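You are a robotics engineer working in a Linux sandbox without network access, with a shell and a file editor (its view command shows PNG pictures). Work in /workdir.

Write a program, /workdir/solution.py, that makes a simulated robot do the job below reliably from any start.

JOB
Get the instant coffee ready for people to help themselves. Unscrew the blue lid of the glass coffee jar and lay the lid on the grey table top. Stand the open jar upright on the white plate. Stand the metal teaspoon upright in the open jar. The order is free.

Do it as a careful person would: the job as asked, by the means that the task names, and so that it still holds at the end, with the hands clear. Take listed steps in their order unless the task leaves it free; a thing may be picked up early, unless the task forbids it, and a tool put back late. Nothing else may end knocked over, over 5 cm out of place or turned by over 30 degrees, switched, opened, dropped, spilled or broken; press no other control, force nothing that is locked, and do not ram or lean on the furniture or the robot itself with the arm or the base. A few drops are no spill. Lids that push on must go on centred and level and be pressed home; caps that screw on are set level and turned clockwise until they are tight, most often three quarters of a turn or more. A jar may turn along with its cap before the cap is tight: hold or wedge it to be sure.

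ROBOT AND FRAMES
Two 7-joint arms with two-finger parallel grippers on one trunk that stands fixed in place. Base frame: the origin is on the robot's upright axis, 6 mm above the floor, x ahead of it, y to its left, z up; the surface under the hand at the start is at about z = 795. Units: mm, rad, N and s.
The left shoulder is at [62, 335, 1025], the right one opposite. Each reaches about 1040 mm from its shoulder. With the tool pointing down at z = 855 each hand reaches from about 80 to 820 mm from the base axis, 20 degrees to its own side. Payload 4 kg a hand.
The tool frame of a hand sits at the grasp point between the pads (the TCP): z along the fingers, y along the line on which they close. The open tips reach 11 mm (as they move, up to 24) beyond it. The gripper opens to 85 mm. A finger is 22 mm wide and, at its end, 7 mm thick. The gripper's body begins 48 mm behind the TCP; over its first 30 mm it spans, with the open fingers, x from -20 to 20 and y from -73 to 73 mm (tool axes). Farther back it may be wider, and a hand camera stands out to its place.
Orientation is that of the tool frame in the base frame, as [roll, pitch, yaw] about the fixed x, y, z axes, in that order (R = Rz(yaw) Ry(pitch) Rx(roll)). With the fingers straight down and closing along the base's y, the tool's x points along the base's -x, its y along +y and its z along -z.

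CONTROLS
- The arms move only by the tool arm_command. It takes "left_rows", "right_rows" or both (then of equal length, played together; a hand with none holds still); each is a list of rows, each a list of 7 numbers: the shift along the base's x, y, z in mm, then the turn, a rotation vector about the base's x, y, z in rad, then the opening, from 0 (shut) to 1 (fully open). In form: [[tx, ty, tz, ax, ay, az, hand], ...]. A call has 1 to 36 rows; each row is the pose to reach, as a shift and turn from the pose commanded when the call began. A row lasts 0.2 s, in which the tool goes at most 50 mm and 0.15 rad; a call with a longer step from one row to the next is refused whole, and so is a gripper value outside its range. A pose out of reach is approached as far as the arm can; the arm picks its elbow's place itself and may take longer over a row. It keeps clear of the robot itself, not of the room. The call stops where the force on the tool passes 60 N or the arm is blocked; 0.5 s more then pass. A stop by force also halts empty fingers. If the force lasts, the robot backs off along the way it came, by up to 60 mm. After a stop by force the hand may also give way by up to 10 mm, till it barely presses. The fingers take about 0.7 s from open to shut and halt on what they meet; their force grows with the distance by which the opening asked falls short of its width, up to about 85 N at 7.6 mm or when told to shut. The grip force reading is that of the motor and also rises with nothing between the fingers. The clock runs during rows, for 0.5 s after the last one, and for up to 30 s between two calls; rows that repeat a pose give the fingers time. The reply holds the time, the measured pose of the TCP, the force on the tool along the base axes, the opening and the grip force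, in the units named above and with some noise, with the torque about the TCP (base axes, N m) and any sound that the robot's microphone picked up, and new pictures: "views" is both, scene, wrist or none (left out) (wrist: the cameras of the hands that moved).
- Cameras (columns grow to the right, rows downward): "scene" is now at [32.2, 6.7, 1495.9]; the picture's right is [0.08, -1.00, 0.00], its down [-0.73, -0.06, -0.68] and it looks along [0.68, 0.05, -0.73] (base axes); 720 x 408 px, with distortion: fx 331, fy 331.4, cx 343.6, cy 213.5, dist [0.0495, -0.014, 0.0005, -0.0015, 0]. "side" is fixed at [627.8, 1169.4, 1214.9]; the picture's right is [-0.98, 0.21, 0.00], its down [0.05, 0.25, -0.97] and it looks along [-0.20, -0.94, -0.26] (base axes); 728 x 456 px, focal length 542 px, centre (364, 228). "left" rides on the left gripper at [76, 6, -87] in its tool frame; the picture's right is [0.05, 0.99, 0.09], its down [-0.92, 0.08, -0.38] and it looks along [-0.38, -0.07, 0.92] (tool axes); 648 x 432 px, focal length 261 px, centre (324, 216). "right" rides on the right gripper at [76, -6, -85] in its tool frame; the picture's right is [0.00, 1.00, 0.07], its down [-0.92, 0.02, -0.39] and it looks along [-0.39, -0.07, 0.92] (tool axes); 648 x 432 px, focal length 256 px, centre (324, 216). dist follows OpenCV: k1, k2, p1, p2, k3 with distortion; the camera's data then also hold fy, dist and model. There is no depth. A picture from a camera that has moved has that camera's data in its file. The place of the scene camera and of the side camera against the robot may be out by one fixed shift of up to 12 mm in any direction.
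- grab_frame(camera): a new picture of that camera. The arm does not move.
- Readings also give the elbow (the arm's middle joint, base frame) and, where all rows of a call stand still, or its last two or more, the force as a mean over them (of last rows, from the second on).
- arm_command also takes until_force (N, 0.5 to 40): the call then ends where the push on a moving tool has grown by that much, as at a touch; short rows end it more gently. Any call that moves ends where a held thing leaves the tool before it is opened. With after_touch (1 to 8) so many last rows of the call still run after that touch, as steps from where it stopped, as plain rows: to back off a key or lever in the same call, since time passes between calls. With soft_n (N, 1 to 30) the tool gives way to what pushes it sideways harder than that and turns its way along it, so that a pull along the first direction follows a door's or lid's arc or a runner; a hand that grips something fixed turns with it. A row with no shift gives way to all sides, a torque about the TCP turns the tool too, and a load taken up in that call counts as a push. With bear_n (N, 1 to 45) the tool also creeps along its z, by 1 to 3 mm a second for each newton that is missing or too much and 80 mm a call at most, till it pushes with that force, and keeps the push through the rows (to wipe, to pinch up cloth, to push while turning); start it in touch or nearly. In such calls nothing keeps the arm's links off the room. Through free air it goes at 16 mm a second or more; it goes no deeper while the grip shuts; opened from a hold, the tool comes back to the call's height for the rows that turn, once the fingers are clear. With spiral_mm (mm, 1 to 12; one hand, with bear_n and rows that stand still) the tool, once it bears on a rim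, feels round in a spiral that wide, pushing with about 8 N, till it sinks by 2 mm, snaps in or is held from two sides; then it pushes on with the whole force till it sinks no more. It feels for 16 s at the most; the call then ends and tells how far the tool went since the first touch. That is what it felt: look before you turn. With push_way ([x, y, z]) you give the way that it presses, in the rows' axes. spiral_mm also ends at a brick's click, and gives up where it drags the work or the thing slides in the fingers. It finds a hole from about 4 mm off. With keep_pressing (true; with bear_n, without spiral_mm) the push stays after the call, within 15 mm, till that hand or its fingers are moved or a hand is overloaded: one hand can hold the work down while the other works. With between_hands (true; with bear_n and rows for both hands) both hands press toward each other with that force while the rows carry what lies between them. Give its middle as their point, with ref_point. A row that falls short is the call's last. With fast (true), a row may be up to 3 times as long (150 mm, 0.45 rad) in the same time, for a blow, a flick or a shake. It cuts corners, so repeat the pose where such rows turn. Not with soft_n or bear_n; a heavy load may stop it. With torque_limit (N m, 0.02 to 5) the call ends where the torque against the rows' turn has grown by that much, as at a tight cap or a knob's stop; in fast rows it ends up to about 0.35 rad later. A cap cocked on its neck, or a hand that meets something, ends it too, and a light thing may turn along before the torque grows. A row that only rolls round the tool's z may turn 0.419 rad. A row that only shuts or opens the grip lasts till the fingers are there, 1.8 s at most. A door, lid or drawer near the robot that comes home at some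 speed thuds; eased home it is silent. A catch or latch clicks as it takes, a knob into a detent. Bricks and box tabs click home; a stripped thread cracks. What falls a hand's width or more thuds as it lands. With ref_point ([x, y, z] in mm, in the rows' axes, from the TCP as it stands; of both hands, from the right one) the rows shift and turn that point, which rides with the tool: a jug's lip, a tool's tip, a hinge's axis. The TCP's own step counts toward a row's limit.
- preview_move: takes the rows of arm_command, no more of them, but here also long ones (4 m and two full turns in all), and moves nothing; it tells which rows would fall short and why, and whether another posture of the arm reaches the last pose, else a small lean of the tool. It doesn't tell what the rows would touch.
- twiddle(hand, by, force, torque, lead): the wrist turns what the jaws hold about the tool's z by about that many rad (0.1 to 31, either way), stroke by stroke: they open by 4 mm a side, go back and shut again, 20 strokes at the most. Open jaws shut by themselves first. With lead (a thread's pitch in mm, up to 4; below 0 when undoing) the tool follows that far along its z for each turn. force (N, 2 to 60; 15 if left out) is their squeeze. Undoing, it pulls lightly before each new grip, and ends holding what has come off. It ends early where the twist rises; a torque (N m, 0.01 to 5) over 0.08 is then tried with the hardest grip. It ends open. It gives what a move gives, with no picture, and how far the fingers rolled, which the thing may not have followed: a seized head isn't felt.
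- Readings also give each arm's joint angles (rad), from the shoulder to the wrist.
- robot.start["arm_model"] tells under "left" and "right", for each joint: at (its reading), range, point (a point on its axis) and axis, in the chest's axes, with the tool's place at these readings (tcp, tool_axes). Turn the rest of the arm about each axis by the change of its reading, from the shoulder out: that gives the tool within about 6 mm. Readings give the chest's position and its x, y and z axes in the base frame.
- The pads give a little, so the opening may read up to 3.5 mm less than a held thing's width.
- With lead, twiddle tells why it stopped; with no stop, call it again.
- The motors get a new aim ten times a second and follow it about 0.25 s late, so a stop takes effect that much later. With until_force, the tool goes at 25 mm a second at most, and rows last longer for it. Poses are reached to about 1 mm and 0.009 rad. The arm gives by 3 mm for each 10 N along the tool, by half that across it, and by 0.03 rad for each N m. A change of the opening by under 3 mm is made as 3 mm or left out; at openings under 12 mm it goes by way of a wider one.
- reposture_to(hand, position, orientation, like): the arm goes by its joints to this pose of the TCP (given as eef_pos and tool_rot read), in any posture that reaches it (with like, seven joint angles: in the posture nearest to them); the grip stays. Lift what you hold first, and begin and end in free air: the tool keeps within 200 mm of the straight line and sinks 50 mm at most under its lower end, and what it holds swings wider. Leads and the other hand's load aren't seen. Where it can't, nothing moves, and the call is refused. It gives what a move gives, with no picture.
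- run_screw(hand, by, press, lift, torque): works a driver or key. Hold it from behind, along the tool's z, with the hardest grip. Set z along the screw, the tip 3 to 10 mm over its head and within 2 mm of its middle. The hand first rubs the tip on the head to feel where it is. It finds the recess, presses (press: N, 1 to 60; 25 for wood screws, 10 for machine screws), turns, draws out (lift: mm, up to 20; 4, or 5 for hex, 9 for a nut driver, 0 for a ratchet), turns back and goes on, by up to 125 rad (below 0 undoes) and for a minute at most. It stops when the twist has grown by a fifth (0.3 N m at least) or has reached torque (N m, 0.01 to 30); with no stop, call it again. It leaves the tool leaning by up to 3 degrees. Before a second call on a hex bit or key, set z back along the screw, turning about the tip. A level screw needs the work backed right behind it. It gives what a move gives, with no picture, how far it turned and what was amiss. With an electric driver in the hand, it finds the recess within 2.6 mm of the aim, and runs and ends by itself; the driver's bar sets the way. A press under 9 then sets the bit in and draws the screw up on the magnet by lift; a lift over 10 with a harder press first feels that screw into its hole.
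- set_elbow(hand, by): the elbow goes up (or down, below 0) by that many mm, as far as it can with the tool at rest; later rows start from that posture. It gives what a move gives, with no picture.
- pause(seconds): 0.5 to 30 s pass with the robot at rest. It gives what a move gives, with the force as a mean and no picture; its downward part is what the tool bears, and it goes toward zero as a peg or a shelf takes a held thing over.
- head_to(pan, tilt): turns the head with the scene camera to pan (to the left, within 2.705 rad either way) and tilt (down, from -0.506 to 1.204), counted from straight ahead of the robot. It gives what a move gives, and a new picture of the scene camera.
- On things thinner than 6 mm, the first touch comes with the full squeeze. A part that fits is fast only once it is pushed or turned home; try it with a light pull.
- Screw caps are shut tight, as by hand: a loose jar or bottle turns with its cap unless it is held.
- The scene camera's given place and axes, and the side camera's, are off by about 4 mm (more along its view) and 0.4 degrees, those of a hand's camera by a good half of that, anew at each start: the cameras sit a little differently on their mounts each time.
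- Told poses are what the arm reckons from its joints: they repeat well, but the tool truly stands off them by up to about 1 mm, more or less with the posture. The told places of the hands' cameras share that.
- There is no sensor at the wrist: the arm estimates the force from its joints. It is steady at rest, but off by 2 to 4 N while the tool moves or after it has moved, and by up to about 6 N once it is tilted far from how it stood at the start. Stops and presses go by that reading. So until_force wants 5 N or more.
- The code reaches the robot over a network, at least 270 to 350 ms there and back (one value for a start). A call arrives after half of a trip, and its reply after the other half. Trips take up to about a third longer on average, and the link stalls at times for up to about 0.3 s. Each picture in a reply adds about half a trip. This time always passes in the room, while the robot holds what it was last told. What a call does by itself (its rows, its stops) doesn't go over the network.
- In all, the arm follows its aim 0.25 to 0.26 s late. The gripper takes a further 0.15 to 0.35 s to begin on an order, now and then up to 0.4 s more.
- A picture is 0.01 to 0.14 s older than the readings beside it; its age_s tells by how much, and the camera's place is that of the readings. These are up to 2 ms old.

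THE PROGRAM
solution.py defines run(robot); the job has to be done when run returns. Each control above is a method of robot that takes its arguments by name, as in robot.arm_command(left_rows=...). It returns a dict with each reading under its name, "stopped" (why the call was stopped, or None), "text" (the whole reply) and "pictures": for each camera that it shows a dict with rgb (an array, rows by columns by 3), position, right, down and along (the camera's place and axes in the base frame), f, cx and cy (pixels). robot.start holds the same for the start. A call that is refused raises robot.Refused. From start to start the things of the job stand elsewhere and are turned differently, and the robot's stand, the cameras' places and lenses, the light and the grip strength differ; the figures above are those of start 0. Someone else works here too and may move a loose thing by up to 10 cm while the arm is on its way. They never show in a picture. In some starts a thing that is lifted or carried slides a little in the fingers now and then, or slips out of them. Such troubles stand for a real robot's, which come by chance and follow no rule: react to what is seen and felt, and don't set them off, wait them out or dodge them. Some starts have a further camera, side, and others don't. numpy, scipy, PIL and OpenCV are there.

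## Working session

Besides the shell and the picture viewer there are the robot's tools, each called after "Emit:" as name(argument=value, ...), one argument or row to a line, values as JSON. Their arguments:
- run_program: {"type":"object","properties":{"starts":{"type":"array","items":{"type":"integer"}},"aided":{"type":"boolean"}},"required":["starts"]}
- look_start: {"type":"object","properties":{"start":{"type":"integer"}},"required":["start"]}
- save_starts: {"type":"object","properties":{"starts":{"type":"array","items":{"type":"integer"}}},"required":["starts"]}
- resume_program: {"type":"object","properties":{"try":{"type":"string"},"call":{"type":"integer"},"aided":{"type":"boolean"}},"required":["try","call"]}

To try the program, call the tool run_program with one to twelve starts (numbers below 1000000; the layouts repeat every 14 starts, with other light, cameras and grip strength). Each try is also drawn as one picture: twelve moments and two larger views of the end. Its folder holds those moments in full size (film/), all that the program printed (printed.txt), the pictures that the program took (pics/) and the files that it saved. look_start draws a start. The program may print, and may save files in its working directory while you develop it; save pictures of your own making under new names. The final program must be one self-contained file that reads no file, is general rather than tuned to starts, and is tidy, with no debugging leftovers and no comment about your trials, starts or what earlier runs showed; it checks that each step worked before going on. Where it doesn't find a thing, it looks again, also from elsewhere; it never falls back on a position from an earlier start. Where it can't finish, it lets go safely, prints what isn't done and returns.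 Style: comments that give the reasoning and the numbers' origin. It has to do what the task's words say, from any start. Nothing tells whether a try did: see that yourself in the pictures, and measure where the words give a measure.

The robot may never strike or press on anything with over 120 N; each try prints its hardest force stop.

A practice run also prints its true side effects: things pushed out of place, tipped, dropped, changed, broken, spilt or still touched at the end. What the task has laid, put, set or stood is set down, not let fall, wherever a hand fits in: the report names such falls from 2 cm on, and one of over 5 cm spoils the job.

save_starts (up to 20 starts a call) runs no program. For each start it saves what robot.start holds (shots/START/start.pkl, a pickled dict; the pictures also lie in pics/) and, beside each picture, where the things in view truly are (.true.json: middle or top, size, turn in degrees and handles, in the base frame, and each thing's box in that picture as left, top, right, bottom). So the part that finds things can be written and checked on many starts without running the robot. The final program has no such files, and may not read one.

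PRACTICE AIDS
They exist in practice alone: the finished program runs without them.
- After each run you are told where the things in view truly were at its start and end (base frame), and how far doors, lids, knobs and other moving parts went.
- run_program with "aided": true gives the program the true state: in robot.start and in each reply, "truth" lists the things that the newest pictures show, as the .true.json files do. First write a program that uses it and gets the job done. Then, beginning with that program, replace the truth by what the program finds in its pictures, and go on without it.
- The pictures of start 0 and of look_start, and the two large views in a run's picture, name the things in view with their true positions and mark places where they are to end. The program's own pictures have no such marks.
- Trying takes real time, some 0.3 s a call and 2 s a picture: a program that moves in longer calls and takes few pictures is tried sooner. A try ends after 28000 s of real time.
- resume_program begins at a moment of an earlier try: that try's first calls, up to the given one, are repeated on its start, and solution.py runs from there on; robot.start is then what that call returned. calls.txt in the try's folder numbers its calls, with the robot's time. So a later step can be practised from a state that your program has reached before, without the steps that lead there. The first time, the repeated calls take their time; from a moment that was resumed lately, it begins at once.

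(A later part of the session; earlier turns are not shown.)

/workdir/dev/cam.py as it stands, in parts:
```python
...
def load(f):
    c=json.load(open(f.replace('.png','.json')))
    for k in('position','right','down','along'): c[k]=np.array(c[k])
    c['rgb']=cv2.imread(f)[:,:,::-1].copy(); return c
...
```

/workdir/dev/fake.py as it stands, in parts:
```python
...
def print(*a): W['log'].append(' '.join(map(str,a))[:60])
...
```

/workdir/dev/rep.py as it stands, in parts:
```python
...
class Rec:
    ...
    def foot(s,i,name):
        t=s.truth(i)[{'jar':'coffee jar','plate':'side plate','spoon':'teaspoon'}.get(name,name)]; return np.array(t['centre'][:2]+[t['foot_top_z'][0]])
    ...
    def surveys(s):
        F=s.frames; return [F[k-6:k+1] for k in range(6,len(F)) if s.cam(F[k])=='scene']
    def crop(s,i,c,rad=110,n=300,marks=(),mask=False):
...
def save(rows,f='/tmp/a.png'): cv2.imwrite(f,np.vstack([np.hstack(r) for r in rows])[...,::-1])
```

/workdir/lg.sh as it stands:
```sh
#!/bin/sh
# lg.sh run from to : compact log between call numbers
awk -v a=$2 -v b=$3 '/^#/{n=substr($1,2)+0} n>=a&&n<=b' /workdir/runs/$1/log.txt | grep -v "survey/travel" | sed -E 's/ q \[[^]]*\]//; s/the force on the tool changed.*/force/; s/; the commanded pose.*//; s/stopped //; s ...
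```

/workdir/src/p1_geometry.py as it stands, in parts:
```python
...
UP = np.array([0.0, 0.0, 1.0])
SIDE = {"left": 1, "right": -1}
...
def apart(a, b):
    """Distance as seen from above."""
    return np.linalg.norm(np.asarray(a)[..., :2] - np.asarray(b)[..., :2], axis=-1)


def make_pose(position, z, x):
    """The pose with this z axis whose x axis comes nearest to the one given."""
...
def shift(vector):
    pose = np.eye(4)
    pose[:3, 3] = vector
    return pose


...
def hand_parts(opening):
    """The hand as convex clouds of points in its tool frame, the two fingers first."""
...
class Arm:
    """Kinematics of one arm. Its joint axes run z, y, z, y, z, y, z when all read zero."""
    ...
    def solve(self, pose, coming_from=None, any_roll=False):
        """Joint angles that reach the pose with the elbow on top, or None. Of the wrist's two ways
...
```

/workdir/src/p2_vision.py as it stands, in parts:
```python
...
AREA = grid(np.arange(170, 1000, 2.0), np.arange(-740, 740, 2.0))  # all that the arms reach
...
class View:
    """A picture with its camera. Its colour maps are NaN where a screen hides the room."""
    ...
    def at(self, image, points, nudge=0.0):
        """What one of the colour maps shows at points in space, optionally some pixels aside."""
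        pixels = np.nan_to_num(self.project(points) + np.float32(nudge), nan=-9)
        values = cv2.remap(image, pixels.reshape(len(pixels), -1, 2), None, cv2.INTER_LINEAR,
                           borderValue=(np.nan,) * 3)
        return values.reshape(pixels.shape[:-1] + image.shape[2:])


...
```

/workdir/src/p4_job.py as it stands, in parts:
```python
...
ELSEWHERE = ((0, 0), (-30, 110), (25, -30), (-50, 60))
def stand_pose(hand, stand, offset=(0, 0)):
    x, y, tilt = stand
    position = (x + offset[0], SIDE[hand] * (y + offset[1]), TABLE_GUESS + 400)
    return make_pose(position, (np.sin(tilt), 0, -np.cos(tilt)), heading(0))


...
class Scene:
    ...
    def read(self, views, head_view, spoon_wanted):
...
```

```bash
cd /workdir && ./lg.sh 016_start20 0 200 190
```

```text
#1 t1 <module> R [334.6 -172.5 1217.2] F [-0.1 0.1 -0.1] w 85.10 0 
#2 t9 clear_hands/travel R [480.2 -439. 1195. ] F [0.8 -0.9 0.6] w 85.10 0 
#3 t17 clear_hands/travel L [480.3 438.8 1194.6] F [0.1 0.2 -0.3] w 85.10 0.10 
#6 pic 'left'}
#7 pic 'right'}
#10 pic 'left'}
#11 pic 'right'}
#14 pic 'left'}
#15 pic 'right'}
#16 pic 'scene'}
table -2.75 [529.3 14.6 0. ]
rim 20 [750. 314. 0.] 0.97
jar [743.5 -45. 804.5] 0.60 0.38
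jar [639. -430. 804.5] 0.37 0.06
mug [642. -432. 804.5] 0.58
lid [742. -48. 945.5] 0.93
spoons (([666. -260.] -124.57 0.14) ([529.1 -428.2] 88.57 0.08) ([526.9 -486.8] -93.58 0.08))
SURVEY z 804.50 jar [743.5 -45. 804.5] err [0.5 2. -2.5]; lid [744.2 -45.8 946.8] err [1.2 1.2 -2.2]; plate [750. 314. 804.5] err [2. 3. -2.5]; spoon [666. -260. 804.5] err [1. 0. -2.5] dyaw
plan_jar left -1 ([610. 20. 804.5] [750. 314. 810.5])
#17 t62 take_jar/travel L [671.7 65. 892.3] F [-2.7 0. 3.1] w 85.10 0 
#18 pic 'left'}
jar [744.5 -49.5 804.5] 0.70 0.30
jar [744.5 -49.5 804.5] 0.71 0.29
jar [805.5 -59.5 804.5] 0.28 0.02
jar [686.5 -67. 804.5] 0.18 0.02
CLOSE jar [744.5 -49.5 804.5] err [1.5 -2.5 -2.5]
#19 t66 take_jar/move L [708.2 7.3 881.5] F [-3. -0.1 4.2] w 85.10 0 
#20 pic 'left'}
jar [743.5 -48.5 804.5] 0.67 0.38
CLOSE jar [743.5 -48.5 804.5] err [0.5 -1.5 -2.5]
#21 t70 take_jar/move L [741.3 -45.1 870.7] F [-1.4 0.3 2.7] w 85.10 0 
#22 t72 take_jar/take/grip L [741.3 -44.7 870.9] F [-2.1 -0.1 3.1] w 74.80 49.20 
#23 t74 carry_jar/move L [740.9 -44.6 908.2] F [-2.1 1. -1.2] w 74.80 49.40 
 TRUTH coffee jar (743 -47 926) -56 0
 TRUTH lid (743 -48 999) -3 0
#24 t77 carry_jar/move L [610. 24.8 910.1] F [-2.2 0.1 -2. ] w 74.80 49 
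 TRUTH coffee jar (611 22 928) -73 0
 TRUTH lid (610 22 1001) -20 0
#25 t82 set_jar_down/feel/move L [610.3 24.1 870.8] F [-1.6 -1. -0.3] w 74.80 48.80 STOP in row 23 (left hand): force
 TRUTH coffee jar (611 21 889) -73 0
 TRUTH lid (611 21 962) -20 0
#26 t86 unscrew/close_in/travel R [609.9 22.1 1040.7] F [0.9 -0.9 -0.1] w 85.10 0 
#27 pic 'right'}
lid [602. 16. 946.8] 0.91
CLOSE lid [608.2 19.8 946.8] err [-1.8 -1.2 -2.2]
#28 t87 unscrew/move R [609. 19.1 1004. ] F [1.9 -2.5 1.8] w 85.10 0.60 
#29 t90 unscrew/move R [607.7 19.6 968.3] F [0.7 -0.9 0.2] w 85.10 0 
#30 t117 unscrew R [610.5 21.7 977.5] F [0.9 -2.1 -1.4] w 64.90 49.90 STOP it has come off its thread and is still held
 TRUTH lid (611 22 969) -30 1
#31 t118 unscrew/take/grip R [610.5 21.7 977.5] F [0.9 -2.1 -1.4] w 64.90 48.90 
#32 t121 unscrew/move R [609.6 21.7 997.8] F [2. -2.1 -1.1] w 64.90 49.70 
 TRUTH lid (610 21 990) -30 1
#33 t122 unscrew/move R [611. 21.5 1036.8] F [1.9 -0.8 -1. ] w 64.50 48.70 
 TRUTH lid (611 22 1034) -29 0
#34 reposture_to REFUSED it found no way there; nothing moved
#35 t130 lay_lid/travel/move R [628.6 -91. 1100.1] F [0.3 -1.5 0. ] w 63.60 45.40 
 TRUTH lid (625 -92 1109) 102 19
#36 t132 lay_lid/travel/move R [629.5 -106.7 1103. ] F [-0.8 -1.2 0.4] w 63.60 45 
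 TRUTH lid (626 -108 1112) 82 20
#37 t134 lay_lid/travel R [619.8 -110.6 888.2] F [1.4 -0.7 -0.9] w 63.60 45.30 
 TRUTH lid (619 -110 902) 81 1
#38 t135 lay_lid/move R [619.9 -112.1 874.9] F [1.1 -0.6 -0.8] w 63.60 45 
 TRUTH lid (619 -112 888) 81 1
#39 t141 lay_lid/move R [620.2 -111.9 826.8] F [0.5 1.6 1.9] w 63.60 45 STOP in row 26 (right hand): force
 TRUTH lid (619 -112 840) 81 1
#40 t143 lay_lid/release/grip R [619.3 -112. 827. ] F [1.1 1.5 1.5] w 85.10 0.20 
 TRUTH lid (630 -111 820) 89 0
#41 t144 lay_lid/move R [620.2 -112.1 889. ] F [0.9 0.8 -0.3] w 85.10 0.10 
#42 t149 jar_to_plate/travel R [480.7 -438.9 1195.2] F [2.3 -1.3 0.3] w 85.10 0 
#43 t151 jar_to_plate/carry_jar/move L [609.6 24. 908.6] F [-1.5 -2. -3. ] w 74.80 48.60 
 TRUTH coffee jar (610 21 927) -73 0
#44 t157 jar_to_plate/carry_jar/move L [746.5 317. 913.4] F [-2.8 -0.4 -1.9] w 74.80 48.60 
 TRUTH coffee jar (749 315 932) -39 0
#45 pic 'right'}
rim 20 [738. 190. 0.] 0.01
#46 t161 jar_to_plate/watch/travel R [689.1 133.9 1092.3] F [0.7 -1.4 -1.8] w 85.10 0 
#47 pic 'right'}
rim 20 [748. 314. 0.] 0.90
CLOSE plate [748. 314. 804.5] err [0. 3. -2.5]
#48 t167 set_jar_down/feel/move L [747.6 316.8 877.1] F [-1.8 -0.2 0.8] w 74.80 48.70 STOP in row 23 (left hand): force
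 TRUTH coffee jar (750 314 895) -38 0
#49 t169 release/grip L [746.6 316.8 877.3] F [-2. -0.8 2.8] w 84.70 0.10 
#50 t172 move L [679.2 375.1 893. ] F [-2.8 -0.2 3.2] w 84.70 0.10 
#51 t175 clear_hands/travel R [479.8 -438.7 1194.7] F [0.6 0.2 0.9] w 85.10 0 
#52 t177 clear_hands/travel L [688.6 379.6 1096.9] F [-2.4 0.7 3.4] w 84.70 0.10 
#53 t186 clear_hands/travel L [480.4 438.7 1195.4] F [-0.2 -0.3 0.2] w 84.70 0 
#56 pic 'left'}
#57 pic 'right'}
#60 pic 'left'}
#61 pic 'right'}
#64 pic 'left'}
#65 pic 'right'}
#66 pic 'scene'}
rim 20 [750. 314. 0.] 0.88
jar [749.5 317.5 804.5] 0.64 0.32
jar [633.5 -108.5 804.5] 0.35 0.19
jar [634. -109. 804.5] 0.35 0.19
jar [634. -108.5 804.5] 0.35 0.19
mug [642. -432. 804.5] 0.58
lid [630. -112. 804.5] 0.93
spoons (([665.1 -261.2] -124.57 0.15) ([529.5 -427.8] 88.57 0.08) ([527.2 424. ] 85.34 0.07))
SURVEY z 804.50 jar [748.5 316.5 810.5] err [-0.5 2.5 -3.5]; lid [631.5 -109.5 804.8] err [1.5 1.5 -2.2]; plate [750. 314. 804.5] err [2. 3. -2.5]; spoon [665.1 -261.2 804.5] err [0.1 -1.2 -
#67 t216 reach_spoon/close_in/travel R [669.3 -252.8 917.7] F [1. -2. -0.1] w 85.10 0.10 
#68 pic 'right'}
spoons (([663.4 -263.4] -124.93 0.13) ([543.2 -220. ] -89.28 0.10) ([611.8 -160.5] 45.49 0.04))
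CLOSE spoon [663.4 -263.4 804.5] err [-1.6 -3.4 -2.5] dyaw 0
#69 t221 pick_spoon/grip R [669.2 -252.9 918.9] F [0.8 -2. -0.3] w 21.60 0.10 
#70 t222 pick_spoon/travel R [667.6 -255.4 918.3] F [0.3 -1.1 0.1] w 21.60 0.10 
#71 t223 pick_spoon/move R [668.2 -256.6 866.4] F [-0.6 -0.5 0.8] w 21.60 0.10 
#72 t225 pick_spoon/move R [667.8 -257.4 848.9] F [1.5 0.1 1.1] w 21.60 0.10 
#73 t229 pick_spoon/feel/move R [667.9 -257.2 832.7] F [1.4 -2. 1.3] w 21.60 0.10 STOP in row 12 (right hand): force
#74 t230 pick_spoon/move R [667.8 -257.1 834.9] F [2.7 -1.5 -0.2] w 21.60 0.10 
#75 t232 pick_spoon/take/grip R [667.8 -257.1 834.7] F [2.6 -1.3 -0.2] w 6.80 48.30 
#76 t234 pick_spoon/move R [668.1 -257.3 919. ] F [0.5 0.2 0.1] w 6.80 48.90 
 TRUTH teaspoon (665 -260 899) -126 0
#77 t239 pass_spoon/travel R [500.2 -15.2 926.3] F [0. -1.6 -1.1] w 6.80 48.90 
 TRUTH teaspoon (501 -4 910) -91 46
#78 t240 pass_spoon/grip L [480.5 438.5 1195.5] F [-1.5 -0.9 0.8] w 40 0.10 
#79 t244 pass_spoon/travel L [500.5 113.8 1022.3] F [-1. -0.9 2. ] w 40 0.10 
#80 t245 pass_spoon/move L [499.6 73.7 980.9] F [-1.1 -0.7 2. ] w 40 0.10 
#81 t248 pass_spoon/move L [500.1 45.9 950.2] F [-0.9 -1.6 1.6] w 40 0 
#82 t250 pass_spoon/take/grip L [499.9 44.3 951.6] F [-1.9 -3.7 3.9] w 3.50 44.90 
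#83 t252 pass_spoon/release/grip R [499.7 -15.1 926.3] F [-1.4 -0.5 -0.8] w 40 0.20 
#84 t254 pass_spoon/move R [499.8 -88.1 996.3] F [-0.7 -0.8 -1.1] w 40 0 
#85 t260 pass_spoon/travel R [480.3 -438.4 1194.6] F [-0.6 1.3 0. ] w 40 0 
#86 t264 stand_spoon/close_in/travel L [686.7 318.3 1231.6] F [-1.4 -0.8 1.3] w 3.30 44.60 
 TRUTH teaspoon (710 314 1173) 5 93
#87 t266 stand_spoon/close_in/travel L [710.7 318. 1137. ] F [-1.3 -0.7 0.9] w 3.30 44.70 
 TRUTH teaspoon (723 312 1072) 0 91
#88 pic 'left'}
jar [749. 315. 810.5] 0.82 0.76
CLOSE jar [749. 315. 810.5] err [0. 1. -3.5]
#89 t267 stand_spoon/move L [710.8 317.2 1135.2] F [-1.2 -0.3 0.5] w 3.30 45.50 
#90 t276 stand_spoon/move L [746.1 313.3 1004.8] F [0.7 -0.2 0.9] w 3.30 44.10 
 TRUTH teaspoon (745 306 937) -81 89
#91 t279 stand_spoon/move L [749.4 312.4 963.5] F [-0.6 -2. 1.4] w 3.30 44.30 
 TRUTH teaspoon (748 306 895) -114 89
#92 t281 stand_spoon/release/grip L [749.4 312.5 963.7] F [-1.1 -1.5 0.5] w 9.90 0.20 
#93 t284 stand_spoon/move L [746.3 313.5 1040.1] F [-0.4 -1.1 0.5] w 9.90 0 
#94 t286 clear_hands/release/grip R [480.3 -438.2 1194.6] F [0.6 1.7 -0.7] w 85.10 0.10 
#95 t289 clear_hands/travel L [480.4 438.8 1195.3] F [0.7 -0.8 1.2] w 9.90 0.20 
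#96 t291 clear_hands/release/grip L [480.5 438.6 1195.1] F [-0.2 -1.5 -0.1] w 85.10 0 
#99 pic 'left'}
#100 pic 'right'}
#103 pic 'left'}
#104 pic 'right'}
#107 pic 'left'}
#108 pic 'right'}
#109 pic 'scene'}
rim 20 [750. 314. 0.] 0.86
jar [634. -109. 804.5] 0.35 0.19
jar [634.5 -109. 804.5] 0.35 0.19
jar [634.5 -109. 804.5] 0.35 0.19
jar [634. -109. 804.5] 0.35 0.19
rim 163 [680. 356. 0.] 0.32
rim 163 [636. -22. 0.] 0.38
mug [642. -432. 804.5] 0.58
lid [630. -112. 804.5] 0.93
SURVEY z 804.50 jar None; lid [631.5 -109.2 805. ] err [1.5 1.8 -2. ]; plate [750. 314. 804.5] err [2. 3. -2.5]; spoon None; mug [647.5 -440.5 804.5] err [-9.5 6.5 -2.5] dyaw -4;
#112 pic 'left'}
#113 pic 'right'}
#116 pic 'left'}
#117 pic 'right'}
#120 pic 'left'}
#121 pic 'right'}
#122 pic 'scene'}
rim 20 [748. 314. 0.] 0.90
jar [631.5 -108.5 804.5] 0.40 0.20
jar [632. -108.5 804.5] 0.40 0.20
jar [631.5 -108.5 804.5] 0.40 0.20
jar [631.5 -108.5 804.5] 0.40 0.20
rim 163 [748. 316. 0.] 0.31
rim 163 [628. 12. 0.] 0.38
mug [638. -436. 804.5] 0.46
lid [630. -112. 804.5] 0.93
SURVEY z 804.50 jar None; lid [630.8 -109. 805.2] err [0.8 2. -1.8]; plate [748. 314. 804.5] err [0. 3. -2.5]; spoon None; mug [647. -440. 804.5] err [-10. 7. -2.5] dyaw 146;
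#123 t343 clear_hands/travel L [480.3 438.2 1194.9] F [0.4 0. 0.6] w 85.10 0 
#124 t345 clear_hands/travel R [480.1 -438.1 1194.6] F [0.2 -1.5 -0.2] w 85.10 0.10 
#127 pic 'left'}
#128 pic 'right'}
#131 pic 'left'}
#132 pic 'right'}
#135 pic 'left'}
#136 pic 'right'}
#137 pic 'scene'}
rim 20 [750. 314. 0.] 0.85
jar [626.5 -108.5 804.5] 0.33 0.20
jar [626. -107.5 804.5] 0.32 0.20
jar [626.5 -109. 804.5] 0.32 0.20
jar [626.5 -108.5 804.5] 0.33 0.20
rim 163 [744. 314. 0.] 0.35
rim 163 [616. -424. 0.] 0.34
mug [642. -432. 804.5] 0.60
lid [630. -112. 804.5] 0.94
SURVEY z 804.50 jar None; lid [631.5 -109.8 804.5] err [1.5 1.2 -2.5]; plate [750. 314. 804.5] err [2. 3. -2.5]; spoon None; mug [647. -441.5 804.5] err [-10. 5.5 -2.5] dyaw 36;
#138 t372 clear_hands/travel R [480.3 -438.7 1195.3] F [-1. 1.6 1.3] w 85.10 0 
#139 t373 clear_hands/travel L [480.1 439. 1195.8] F [-0.3 -0.3 0.5] w 85.10 0 
#142 pic 'left'}
#143 pic 'right'}
#146 pic 'left'}
#147 pic 'right'}
#150 pic 'left'}
#151 pic 'right'}
#152 pic 'scene'}
rim 20 [750. 314. 0.] 0.91
jar [632. -108. 804.5] 0.39 0.21
jar [632.5 -108. 804.5] 0.39 0.21
jar [632.5 -108. 804.5] 0.39 0.21
jar [747. 319. 804.5] 0.43 0.08
rim 163 [740. 310. 0.] 0.28
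rim 163 [586. -460. 0.] 0.40
mug [642. -436. 804.5] 0.53
lid [630. -108. 804.5] 0.94
SURVEY z 804.50 jar None; lid [631.2 -109. 805.2] err [1.2 2. -1.8]; plate [750. 314. 804.5] err [2. 3. -2.5]; spoon None; mug [647.5 -440.5 804.5] err [-9.5 6.5 -2.5] dyaw 136;
```

View /workdir/runs/016_start20/film.png

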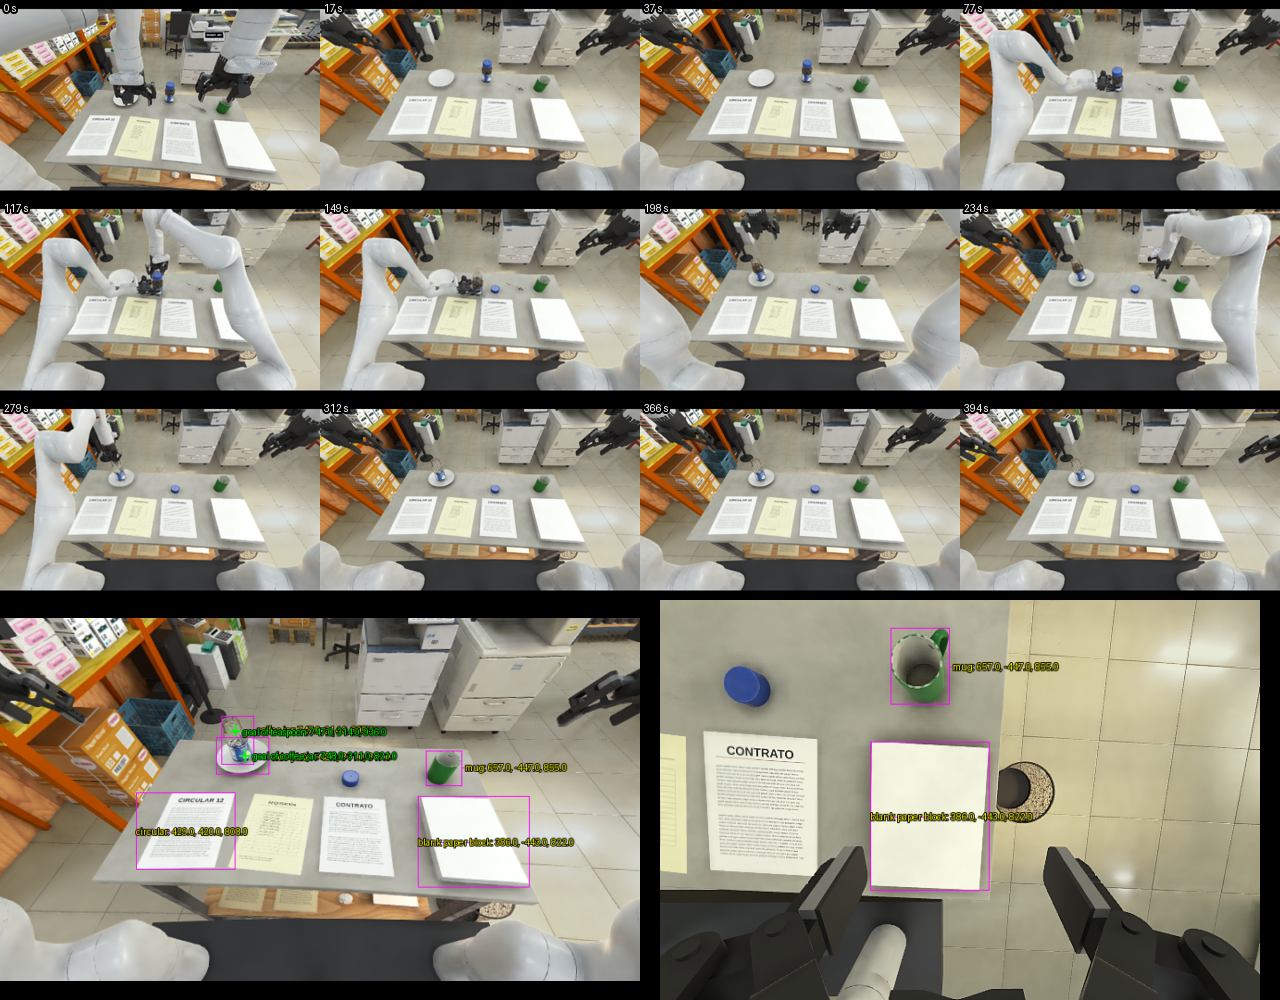

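```bash
cd /workdir && cat > /tmp/t.py <<'E'
exec(open('/workdir/dev/rep.py').read())
rows=[]
for n in (20,22,26,27):
    R=Rec(f'016_start{n}'); S=R.surveys()[-1]
    c=R.foot(S[-1],'jar')+80*UP
    rows.append([R.crop(i,c,130,240) for i in S])
save(rows)
E
python /tmp/t.py
```

```text
(no output)
```

View /tmp/a.png

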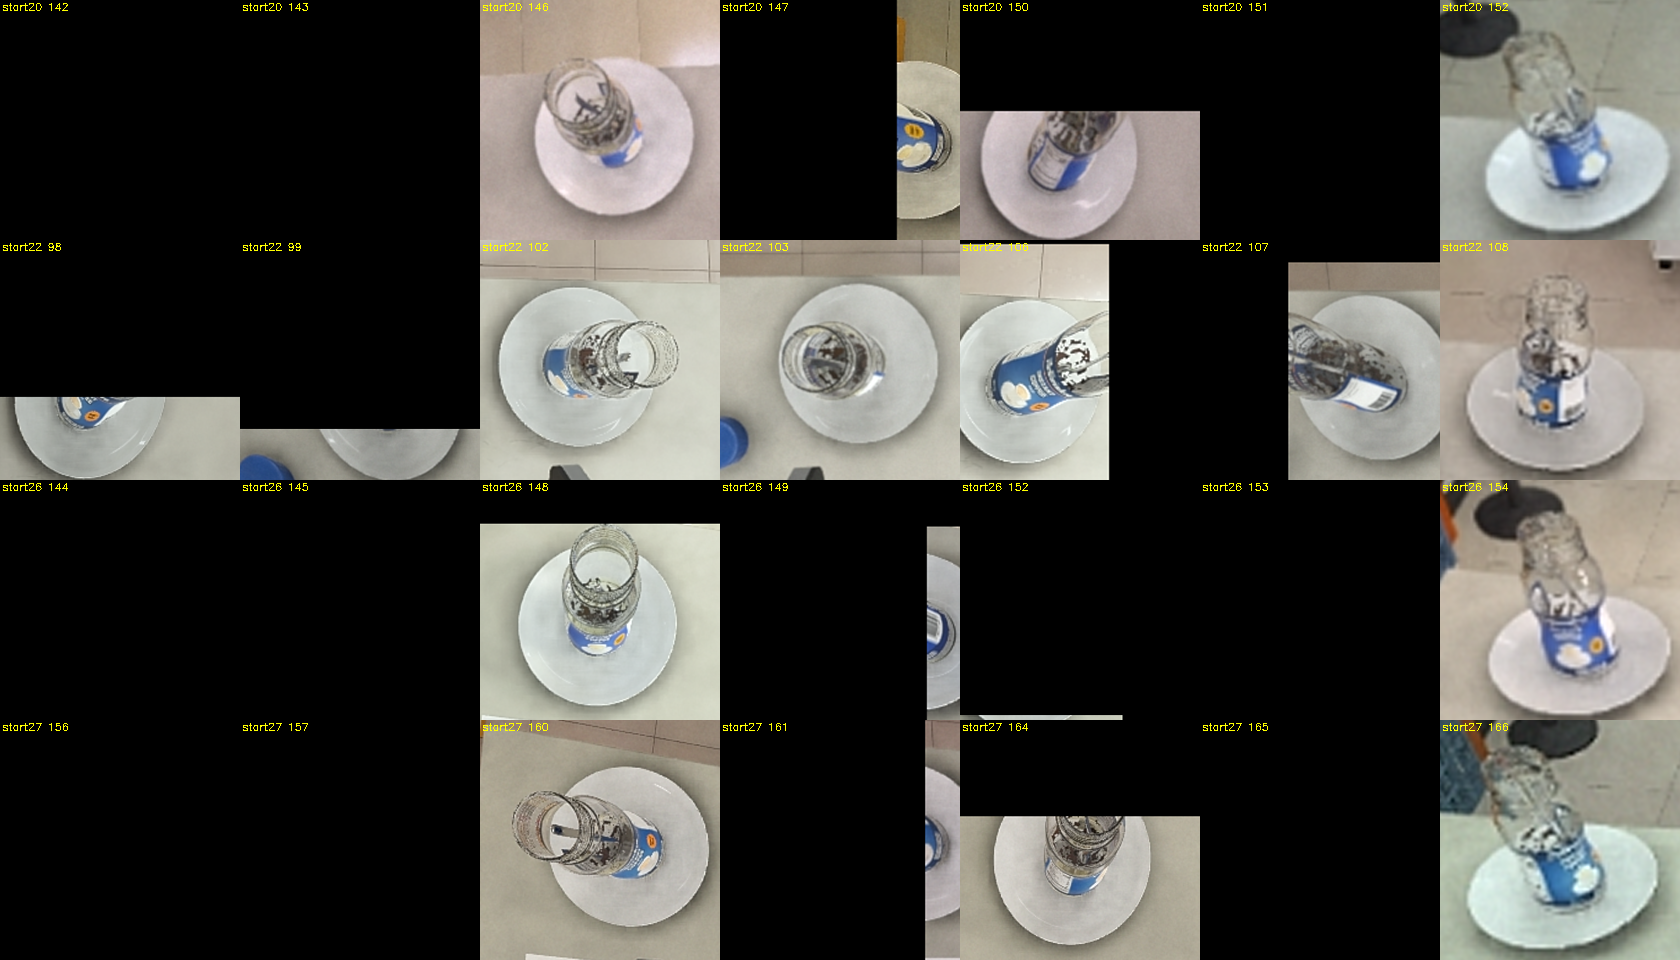

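```bash
cd /workdir && ls runs/016_start20/film; cat runs/016_start20/printed.txt; python - <<'E'
import pickle
r=pickle.load(open('/workdir/runs/016_start20/rec.pkl','rb'))
for i in (0,len(r)-1):
    for t in r[i][2].get('truth'): print(t)
    print()
E
```

```text
00_0s.png
01_17s.png
02_37s.png
03_77s.png
04_117s.png
05_149s.png
06_198s.png
07_234s.png
08_279s.png
09_312s.png
10_366s.png
11_394s.png
Not done: the jar does not stand open on the plate
calls 152 real 803 cpu 47
{'name': 'coffee jar', 'centre': [743.0, -47.0, 889.0], 'size': [80.0, 80.0, 163.0], 'yaw': -55.0, 'tilt': 0, 'foot_top_z': [807.0, 970.0]}
{'name': 'sorting table top', 'top': [529.0, 14.0, 808.0], 'size': [1160.0, 560.0], 'yaw': -93.0}
{'name': 'side plate', 'centre': [748.0, 311.0, 817.0], 'size': [200.0, 197.0, 20.0], 'yaw': -140.0, 'tilt': 0, 'foot_top_z': [807.0, 827.0]}
{'name': 'teaspoon', 'centre': [665.0, -260.0, 815.0], 'size': [140.0, 29.0, 14.0], 'yaw': -125.0, 'tilt': 0, 'foot_top_z': [807.0, 822.0], 'handles': [[676.0, -245.0, 814.0]]}
{'name': 'requisition form', 'centre': [415.0, 150.0, 808.0], 'corners': [[567.0, 241.0, 808.0], [290.0, 274.0, 808.0], [264.0, 59.0, 808.0], [541.0, 26.0, 808.0]], 'top_z': 809.0, 'own_corners': [[290.0, 274.0, 808.0], [264.0, 59.0, 808.0], [541.0, 26.0, 808.0], [567.0, 241.0, 808.0]], 'lies_open': 1.0}
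{'name': 'original contract', 'centre': [405.0, -110.0, 809.0], 'size': [216.0, 279.0, 4.0], 'yaw': -94.0, 'tilt': 0, 'foot_top_z': [807.0, 811.0]}

{'name': 'coffee jar', 'centre': [747.0, 314.0, 895.0], 'size': [80.0, 80.0, 163.0], 'yaw': -39.0, 'tilt': 0, 'foot_top_z': [814.0, 977.0]}
{'name': 'sorting table top', 'top': [529.0, 14.0, 808.0], 'size': [1160.0, 560.0], 'yaw': -93.0}
{'name': 'side plate', 'centre': [748.0, 311.0, 817.0], 'size': [200.0, 197.0, 20.0], 'yaw': -140.0, 'tilt': 0, 'foot_top_z': [807.0, 827.0]}
{'name': 'teaspoon', 'centre': [748.0, 308.0, 895.0], 'size': [140.0, 29.0, 14.0], 'yaw': -98.0, 'tilt': 84, 'foot_top_z': [825.0, 965.0], 'handles': [[748.0, 310.0, 914.0]]}
{'name': 'blank paper block', 'centre': [386.0, -443.0, 822.0], 'size': [216.0, 279.0, 30.0], 'yaw': -93.0, 'tilt': 0, 'foot_top_z': [807.0, 837.0]}
{'name': 'circular', 'centre': [429.0, 420.0, 808.0], 'corners': [[569.0, 312.0, 808.0], [568.0, 528.0, 808.0], [289.0, 527.0, 808.0], [290.0, 311.0, 808.0]], 'top_z': 808.0, 'own_corners': [[289.0, 527.0, 808.0], [290.0, 311.0, 808.0], [569.0, 312.0, 808.0], [568.0, 528.0, 808.0]], 'lies_open': 1.0}
{'name': 'mug', 'centre': [657.0, -447.0, 855.0], 'size': [116.0, 78.0, 95.0], 'yaw': -36.0, 'tilt': 0, 'foot_top_z': [807.0, 902.0], 'handles': [[701.0, -479.0, 863.0]]}
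```

```bash
cd /workdir && cat runs/016_start25/printed.txt; ./lg.sh 016_start25 16 200 170 | grep -v "^#[0-9]* pic" | grep -v "^jar \[\|^mug \["
```

```text
Setback: stopped (right hand): the held thing left the tool; the commanded pose is now the measured one
Setback: the jar is not where it was
Setback: stopped (left hand): the held thing left the tool; the commanded pose is now the measured one
Not done: the spoon does not stand in the jar
calls 156 real 1122 cpu 51
table 5.50 [493.5 91.7 0. ]
rim 20 [628. 460. 0.] 0.98
lid [714. 48. 936.] 0.94
spoons (([762.9 -127.2] -53.28 0.16) ([433.8 499.4] 92.78 0.08) ([654.9 -310.4] 100.93 0.05))
SURVEY z 795 jar [714. 45.5 795. ] err [1. -1.5 -1. ]; lid [714. 47.2 935. ] err [1. 0.2 -2. ]; plate [628. 460. 795.] err [1. 0. -1.]; spoon [762.9 -127.2 795. ] err [0.
plan_jar left -1.11 ([530. 120. 795.] [628. 460. 801.])
#17 t62 take_jar/travel L [655.3 162.1 883. ] F [-2.9 0.4 2.2] w 85.20 0.10 
CLOSE jar [717. 39. 795.] err [4. -8. -1.]
#19 t66 take_jar/move L [686.6 100.2 872.4] F [-3.7 0.9 -0.6] w 85.20 0 
CLOSE jar [712.5 48. 795. ] err [-0.5 1. -1. ]
#21 t71 take_jar/move L [710.5 51.1 860.3] F [-2.3 2.1 0.6] w 85.20 0 
#22 t73 take_jar/take/grip L [710.8 51.3 860.7] F [-2.5 0.4 0.8] w 74 43.80 
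#23 t75 carry_jar/move L [710.6 51.8 898.5] F [-3.3 0.3 -5.4] w 74 43.70 
 TRUTH coffee jar (713 48 916) -147 0
 TRUTH lid (713 47 988) -128 0
#24 t79 carry_jar/move L [529.3 123. 898.7] F [-0.8 -0.9 -2.9] w 74 43.40 
 TRUTH coffee jar (530 119 916) -164 0
 TRUTH lid (530 119 988) -145 0
#25 t84 set_jar_down/feel/move L [529.9 123.6 861. ] F [-0.1 1.1 -0.3] w 74 43.60 STOP in row 22 (left hand): force
 TRUTH coffee jar (531 119 878) -164 0
 TRUTH lid (531 119 950) -145 0
#26 t88 unscrew/close_in/travel R [529.1 120.4 1029. ] F [0.4 -0.8 1.7] w 85.20 0 
lid [530. 116. 935.] 0.92
CLOSE lid [530.8 118.5 935. ] err [-0.2 -0.5 -2. ]
#28 t90 unscrew/move R [530.5 118.3 989.6] F [-0.2 -0.5 0.5] w 85.20 0 
#29 t92 unscrew/move R [530.8 118.8 960.3] F [0.3 -0.8 -0.1] w 85.20 0.10 
#30 t119 unscrew R [530.7 119. 968.7] F [0.5 -1.2 1.6] w 65.60 43.30 STOP it has come off its thread and is still held
 TRUTH lid (531 119 958) -155 1
#31 t120 unscrew/take/grip R [530.7 118.9 968.8] F [0.4 -1.2 1.5] w 65.60 43.30 
#32 t122 unscrew/move R [530.3 118.8 989.1] F [-1. 0.3 1.6] w 65.60 43.10 
 TRUTH lid (530 119 978) -155 1
#33 t123 unscrew/move R [530.1 119.3 1028. ] F [-0.2 -0.1 2.2] w 65.60 43.90 
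 TRUTH lid (530 119 1017) -155 1
#34 t125 lay_lid/travel R [524.2 114. 1124.7] F [1.1 -1. 1.3] w 65.60 43.70 
 TRUTH lid (526 115 1114) -155 9
#35 t133 lay_lid/travel R [284.8 53.3 887.6] F [-0.6 -2.4 1. ] w 30.80 1.80 STOP (right hand): the held thing left the tool
 TRUTH lid (265 86 810) 62 0
#36 t135 clear_hands/release/grip R [285.3 54.1 887.9] F [-0.5 -1.5 2.4] w 41.20 0 
#37 t137 set_jar_down/feel/move L [529.8 123.6 861.1] F [-1.4 -0.3 -2.4] w 73.60 42.90 STOP in row 3 (left hand): force
#38 t138 clear_hands/release/grip L [529.8 123.5 861.2] F [-1.2 0.2 1.2] w 85.20 0.10 
#39 t141 clear_hands/move L [517.3 201.4 874.4] F [-1.8 -0.7 0.5] w 85.20 0.20 
#40 t145 clear_hands/travel R [480.1 -439.8 1195.3] F [0.7 0.9 0.3] w 41.20 0 
#41 t147 clear_hands/release/grip R [480.3 -439.5 1195. ] F [0.6 1. 0.3] w 85.20 0 
#42 t148 clear_hands/travel L [534.3 208.1 932.2] F [0.2 0.1 0.2] w 85.20 0 
#43 t158 clear_hands/travel L [480.5 438.9 1195.8] F [-1.6 -1.5 -2.7] w 85.20 0 
rim 20 [628. 460. 0.] 0.97
spoons (([762.4 -126.6] -52.93 0.17) ([433.5 498.6] 93.49 0.08) ([549.4 400.9] -56.06 0.06))
SURVEY z 795 jar [265.5 84. 795. ] err [-265.5 -35. -1. ]; lid None; plate [628. 460. 795.] err [1. 0. -1.]; spoon [762.4 -126.6 795. ] err [0.4 -0.6 -1. ] dyaw 0; mug [7
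plan_jar left -2.08 ([628. 460. 801.])
#57 t196 take_jar/travel L [347.2 204.3 916.8] F [0.5 -1.1 2.6] w 85.20 0.10 
#58 t197 take_jar/travel L [329.3 199. 883. ] F [0. 0.6 -0.1] w 85.20 0.10 
#60 t200 clear_hands/travel L [347.1 204.6 916.9] F [-0.2 -0.8 -0.6] w 85.20 0.10 
#61 t212 clear_hands/travel L [480.3 438.7 1195.4] F [-0.9 0.8 -1.7] w 85.20 0 
 TRUTH coffee jar (608 168 878) 158 0
rim 20 [628. 460. 0.] 0.98
lid [266. 84. 795.] 0.92
spoons (([819.7 -356. ] 128.15 0.15) ([763.2 -127. ] -53.64 0.14) ([432.8 496.7] 93.85 0.08))
SURVEY z 795 jar [609. 170.5 795. ] err [1. 2.5 -1. ]; lid [265.2 85. 795. ] err [0.2 -1. -1. ]; plate [628. 460. 795.] err [1. 0. -1.]; spoon [819.7 -356. 795. ] err [57
#75 t242 move_lid/close_in/travel L [263.6 83.9 879.8] F [-0.3 -0.7 -0.8] w 85.20 0 
lid [262. 92. 795.] 0.92
CLOSE lid [265. 86.2 795. ] err [0. 0.2 -1. ]
#77 t246 move_lid/move L [265.8 86.3 819.4] F [0.6 -0.8 1. ] w 85.20 0.10 
#78 t249 move_lid/take/grip L [265.7 86.3 819.5] F [0.6 -0.9 1. ] w 65.60 43.60 
#79 t250 move_lid/move L [264.6 86.4 879.5] F [0.5 -3.1 -2. ] w 65.60 32.70 
 TRUTH lid (264 87 870) 62 0
#80 t252 move_lid/lay_lid/travel L [276.4 72.9 928.1] F [-1.2 -2.1 -1.7] w 65.60 43.60 
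 TRUTH lid (277 72 918) 61 8
#81 t254 move_lid/lay_lid/travel L [427.6 61.1 983.3] F [-0.4 -1.1 -0.3] w 50.40 1.10 STOP (left hand): the held thing left the tool
 TRUTH lid (355 -46 815) -113 177
#82 t256 clear_hands/release/grip L [426.4 61. 983.2] F [-0.6 -2. -0.1] w 85.20 0 
 TRUTH lid (356 -47 813) -115 180
#83 t258 clear_hands/travel R [480. -438.1 1195.5] F [0. -1.3 0.9] w 85.20 0 
#84 t262 clear_hands/travel L [480.2 438.4 1194.4] F [-2.3 -0.7 0. ] w 85.20 0.10 
rim 20 [628. 460. 0.] 0.98
lid [358. -48. 795.] 0.93
spoons (([763.2 -127. ] -53.28 0.16) ([817.6 -357.5] 124.93 0.15) ([433. 501.3] 93.14 0.08))
SURVEY z 795 jar [608.5 170. 795. ] err [0.5 2. -1. ]; lid [356.5 -47.2 800.2] err [0.5 -0.2 0.2]; plate [628. 460. 795.] err [1. 0. -1.]; spoon [763.2 -127. 795. ] err [
#98 t292 move_lid/close_in/travel R [355.4 -46.5 884.7] F [0.6 -1.2 1.2] w 85.20 0 
lid [354. -52. 800.2] 0.93
CLOSE lid [355.2 -47.8 800.2] err [-0.8 -0.8 0.2]
#100 t296 move_lid/move R [355.4 -47.9 825.1] F [-0.4 -1.4 1.8] w 85.20 0 
#101 t298 move_lid/take/grip R [355.4 -48. 825.3] F [-0.4 -1.4 1.9] w 64.80 44 
#102 t300 move_lid/move R [355.5 -47.8 884.5] F [0.1 -1.2 2. ] w 64.80 33 
 TRUTH lid (356 -47 873) -115 179
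#103 t301 move_lid/lay_lid/travel R [367.1 -37.2 947.1] F [0.2 -0.8 0.7] w 64.80 43.40 
 TRUTH lid (369 -35 936) -114 171
#104 t306 move_lid/lay_lid/travel R [701.8 36.4 989.4] F [-0.4 -0.4 0.8] w 64.80 43.60 
 TRUTH lid (705 38 978) -128 166
#105 t307 move_lid/lay_lid/travel R [690.7 30.2 879.8] F [-0.4 -1. 0.7] w 64.80 43.20 
 TRUTH lid (692 31 868) -128 174
#106 t309 move_lid/lay_lid/move R [690.6 29.9 863.3] F [0.5 -0.3 0.9] w 64.80 43.50 
 TRUTH lid (692 31 852) -128 175
#107 t314 move_lid/lay_lid/move R [690.2 29.2 823.2] F [-0.8 -0.4 1.6] w 64 40 STOP in row 24 (right hand): force
 TRUTH lid (692 30 812) -124 176
#108 t316 lay_lid/release/grip R [690.3 29.2 823.3] F [-0.4 -0.1 1.1] w 85.20 0 
 TRUTH lid (692 30 809) -124 180
#109 t317 move_lid/lay_lid/move R [691.9 29.3 879.7] F [-0.7 -2.1 1.7] w 85.20 0 
#110 t319 clear_hands/travel L [480.5 438.3 1195.9] F [-1.1 0.5 0.3] w 85.20 0.10 
#111 t323 clear_hands/travel R [480.1 -439.4 1194.8] F [0.8 0. 0.5] w 85.20 0.10 
rim 20 [628. 460. 0.] 0.97
lid [698. 28. 795.] 0.61
spoons (([819.3 -355.4] 128.51 0.16) ([763.2 -127. ] -53.28 0.14) ([774.4 -351.6] 42.36 0.10))
SURVEY z 795 jar [608. 171. 795.] err [0. 3. -1.]; lid [693.5 30.2 796.5] err [1.5 0.2 0.5]; plate [628. 460. 795.] err [1. 0. -1.]; spoon [819.3 -355.4 795. ] err [57.3 
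plan_jar left -1.08 ([628. 460. 801.])
#125 t359 take_jar/travel L [560.3 295.7 941.3] F [-3. -0.9 -0.1] w 85.20 0 
#126 t360 take_jar/travel L [545.9 286.5 883.3] F [-1.9 -1. 3.1] w 85.20 0.10 
CLOSE jar [608.5 169. 795. ] err [0.5 1. -1. ]
#128 t365 take_jar/move L [576.8 228.2 871.7] F [-1. -0.2 1.5] w 85.20 0.10 
CLOSE jar [611.5 163. 795. ] err [3.5 -5. -1. ]
#130 t369 take_jar/move L [610. 166.7 860.6] F [-1.2 0.6 2.3] w 85.20 0.10 
#131 t371 take_jar/take/grip L [609.8 166.9 861. ] F [-1.1 1.4 0.9] w 73.20 43.90 
#132 t373 jar_to_plate/travel R [480.8 -438.3 1194.8] F [-0.5 -0.3 0.6] w 85.20 0.10 
#133 t375 jar_to_plate/carry_jar/move L [609.7 167.5 898.5] F [-2.9 -0.4 -6.9] w 73.20 43.30 
 TRUTH coffee jar (609 168 915) 159 0
#134 t379 jar_to_plate/carry_jar/move L [624.7 462.5 905. ] F [-1.8 -0.5 -5.1] w 72.40 40.70 
 TRUTH coffee jar (624 463 923) -173 1
rim 20 [662. 488. 0.] 0
#136 t384 jar_to_plate/watch/travel R [597.6 222.1 1040.2] F [0.2 0.2 1.2] w 85.20 0.10 
rim 20 [628. 460. 0.] 0.80
CLOSE plate [628. 460. 795.] err [1. 0. -1.]
#138 t390 set_jar_down/feel/move L [625.6 462.2 866.6] F [-2. 0.8 -1.9] w 72.40 40.60 STOP in row 22 (left hand): force
 TRUTH coffee jar (625 463 884) -173 0
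#139 t392 release/grip L [624.7 462.2 866.4] F [-2.5 0.8 -0.9] w 85.20 0.10 
#140 t394 move L [553.7 514.7 881.9] F [-2.3 0.9 0.7] w 85.20 0 
#141 t398 clear_hands/travel R [479.8 -438.9 1194.6] F [-0.1 -0.8 0.5] w 85.20 0.10 
#142 t400 clear_hands/travel L [567.2 532.8 1043.2] F [-3.7 1.1 -0.1] w 85.20 0.10 
#143 t410 clear_hands/travel L [480.5 438.7 1194.8] F [-2.7 -1.2 -1.9] w 85.20 0 
rim 20 [628. 460. 0.] 0.89
lid [694. 28. 795.] 0.93
spoons (([819.3 -355.4] 128.15 0.14) ([762.6 -125.6] -53.28 0.14) ([432.8 496.7] 93.49 0.09))
SURVEY z 795 jar [624. 463.5 801. ] err [-1. 0.5 -2. ]; lid [693.2 30.2 796. ] err [1.2 0.2 0. ]; plate [628. 460. 795.] err [1. 0. -1.]; spoon [819.3 -355.4 795. ] err [
```

```bash
cd /workdir && cat > dev/cov.py <<'E'
exec(open('/workdir/dev/off.py').read())
st=pickle.load(open('/workdir/shots/0/start.pkl','rb')); arms={h:Arm(st,h) for h in SIDE}
def mount(h):
    T=shift(st[h+'_eef_pos']); T[:3,:3]=Rotation.from_euler('xyz',st[h+'_tool_rot']).as_matrix(); c=st['pictures'][h]
    return np.linalg.inv(T)@make_pose(c['position'],c['along'],np.array(c['right']))
def views(stands,f,off=(0,0)):
    V=[]
    for s in stands:
        P={h:stand_pose(h,s,off) for h in SIDE}; Q={h:arms[h].solve(P[h]) for h in SIDE}
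        if any(q is None for q in Q.values()): print('unreachable',s,off); continue
        parts={h:arms[h].parts(Q[h],hand_parts(85)) for h in SIDE}
        if f==317 and off==(0,0): print(s,Q['left'],'gap',cKDTree(np.vstack(parts['left'])).query(np.vstack(parts['right']))[0].min(),'trunk',apart(np.vstack(parts['left']),np.zeros(3)).min()-130)
        for h in SIDE:
            C=P[h]@mount(h); pic=dict(rgb=np.full((432,648,3),128,np.uint8),position=C[:3,3],right=C[:3,0],down=C[:3,1],along=C[:3,2],f=f,cx=324,cy=216)
            V.append(View(pic,[p for k in SIDE for p in parts[k] if np.linalg.norm(p.mean(0)-C[:3,3])>40]))
    return V
pal=np.array([[0,0,0],[200,0,0],[230,160,0],[200,230,0],[0,200,0],[0,200,150],[0,150,220],[0,80,255],[120,0,255],[255,0,255],[255,255,255]],np.uint8)
rows=[]
for stands in eval(sys.argv[1]):
    r=[]
    for off in ELSEWHERE[1:]: views(stands,254,off)
    for f in (317,254):
        V=views(stands,f)
        for z in (0,165):
            n=sum(np.isfinite(v.at(v.grey,AREA[::2,::2]+(800+z)*UP)) for v in V); im=pal[n].copy()
            for x in range(200,1000,100): im[(x-170)//4]//=2
            for y in range(-600,700,200): im[:,(y+740)//4]//=2
            r.append(np.pad(im[::-1,::-1],((3,3),(3,3),(0,0)),constant_values=255))
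    rows.append(np.hstack(r))
cv2.imwrite('/tmp/a.png',np.vstack(rows)[...,::-1])
E
python dev/cov.py "[STANDS,((330,170,.4),(650,150,.7),(680,400,.7),(420,430,.45)),((330,170,.35),(520,130,.6),(700,260,.65),(500,450,.55)),((340,180,.35),(630,130,.7),(700,380,.6),(440,420,.5))]"; python - <<'E'
import json,glob,numpy as np
P={}
for f in glob.glob('/workdir/shots/*/pics/*.true.json'):
    d=json.load(open(f)); d=d if isinstance(d,list) else d.get('things',d)
    for t in d:
        if 'centre' in t: P.setdefault(t['name'],{})[f.split('/')[3]]=t['centre'][:2]
for n in ('coffee jar','side plate','teaspoon','mug'): print(n,[ (int(k),*map(int,v)) for k,v in sorted(P[n].items(),key=lambda kv:int(kv[0]))])
E
```

```text
(400, 200, 0.14) [ 0.4  0.   0.   1.4  0.1  1.6 -0.4] gap 248.53579443915567 trunk 144.6305285058515
(620, 170, 0.43) [ 0.4  0.4  0.   1.   0.1  1.4 -0.4] gap 188.52411571540037 trunk 143.00858365991076
(480, 440, 0.3) [-0.3  0.1  0.   1.3 -0.1  1.4  0.3] gap 536.0942522427773 trunk 144.7177418573163
(330, 170, 0.4) [ 0.8 -0.2  0.   1.6  0.3  1.4 -0.8] gap 189.14654312128542 trunk 83.83888614877358
(650, 150, 0.7) [ 0.4  0.3  0.   1.3  0.3  1.  -0.5] gap 148.6452968428371 trunk 140.5853020282699
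(680, 400, 0.7) [-0.2  0.3  0.   1.3 -0.1  0.9  0.2] gap 536.1969356552881 trunk 144.92791722685644
(420, 430, 0.45) [-0.4 -0.2  0.   1.6 -0.2  1.3  0.4] gap 485.78553233943893 trunk 114.02297606540907
(330, 170, 0.35) [ 0.8 -0.2  0.   1.6  0.2  1.5 -0.8] gap 189.05512005551387 trunk 95.44476475233566
(520, 130, 0.6) [ 0.6  0.1  0.   1.5  0.4  1.1 -0.7] gap 108.85943474387275 trunk 126.23713805293363
(700, 260, 0.65) [ 0.2  0.4  0.   1.2  0.1  1.  -0.2] gap 368.4049252178772 trunk 144.4967174457778
(500, 450, 0.55) [-0.4 -0.   0.   1.6 -0.2  1.1  0.5] gap 530.9018770338905 trunk 136.67618776577075
(340, 180, 0.35) [ 0.7 -0.2  0.   1.6  0.2  1.5 -0.7] gap 208.94623525319955 trunk 107.67110741223331
(630, 130, 0.7) [ 0.5  0.3  0.   1.3  0.4  1.  -0.6] gap 108.7272068427541 trunk 135.5441728518926
(700, 380, 0.6) [-0.1  0.4  0.   1.1 -0.1  1.1  0.1] gap 536.1691304896658 trunk 144.97542636479557
(440, 420, 0.5) [-0.4 -0.2  0.   1.6 -0.2  1.2  0.4] gap 494.661567807542 trunk 118.7341411573997
coffee jar [(0, 738, 64), (1, 572, 147), (2, 643, 52), (3, 490, 115), (4, 678, -154), (5, 436, 226), (6, 743, -47), (7, 638, -32), (8, 757, -219), (9, 632, -65), (10, 724, -105), (11, 713, 47), (12, 724, -82), (13, 684, -80), (14, 738, 64), (15, 573, 147), (16, 643, 52), (17, 490, 115), (18, 678, -154), (19, 436, 226)]
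side plate [(0, 694, 361), (1, 636, 339), (2, 709, 257), (3, 325, -136), (4, 663, 181), (5, 430, -225), (6, 748, 311), (7, 746, 177), (8, 691, -9), (9, 646, 331), (10, 751, 166), (11, 627, 460), (12, 804, 267), (13, 717, 375), (14, 694, 361), (15, 636, 339), (16, 709, 257), (17, 325, -136), (18, 663, 181), (19, 430, -225)]
teaspoon [(0, 661, -61), (1, 623, -104), (2, 728, -281), (3, 304, 31), (4, 531, -125), (5, 413, 70), (6, 665, -260), (7, 661, -301), (8, 599, -363), (9, 601, -222), (10, 849, -149), (11, 762, -126), (12, 770, -281), (13, 603, -205), (14, 661, -61), (15, 623, -104), (16, 728, -281), (17, 304, 31), (18, 531, -125), (19, 413, 70)]
mug [(5, 433, 394), (17, 421, 503), (19, 433, 394)]
```

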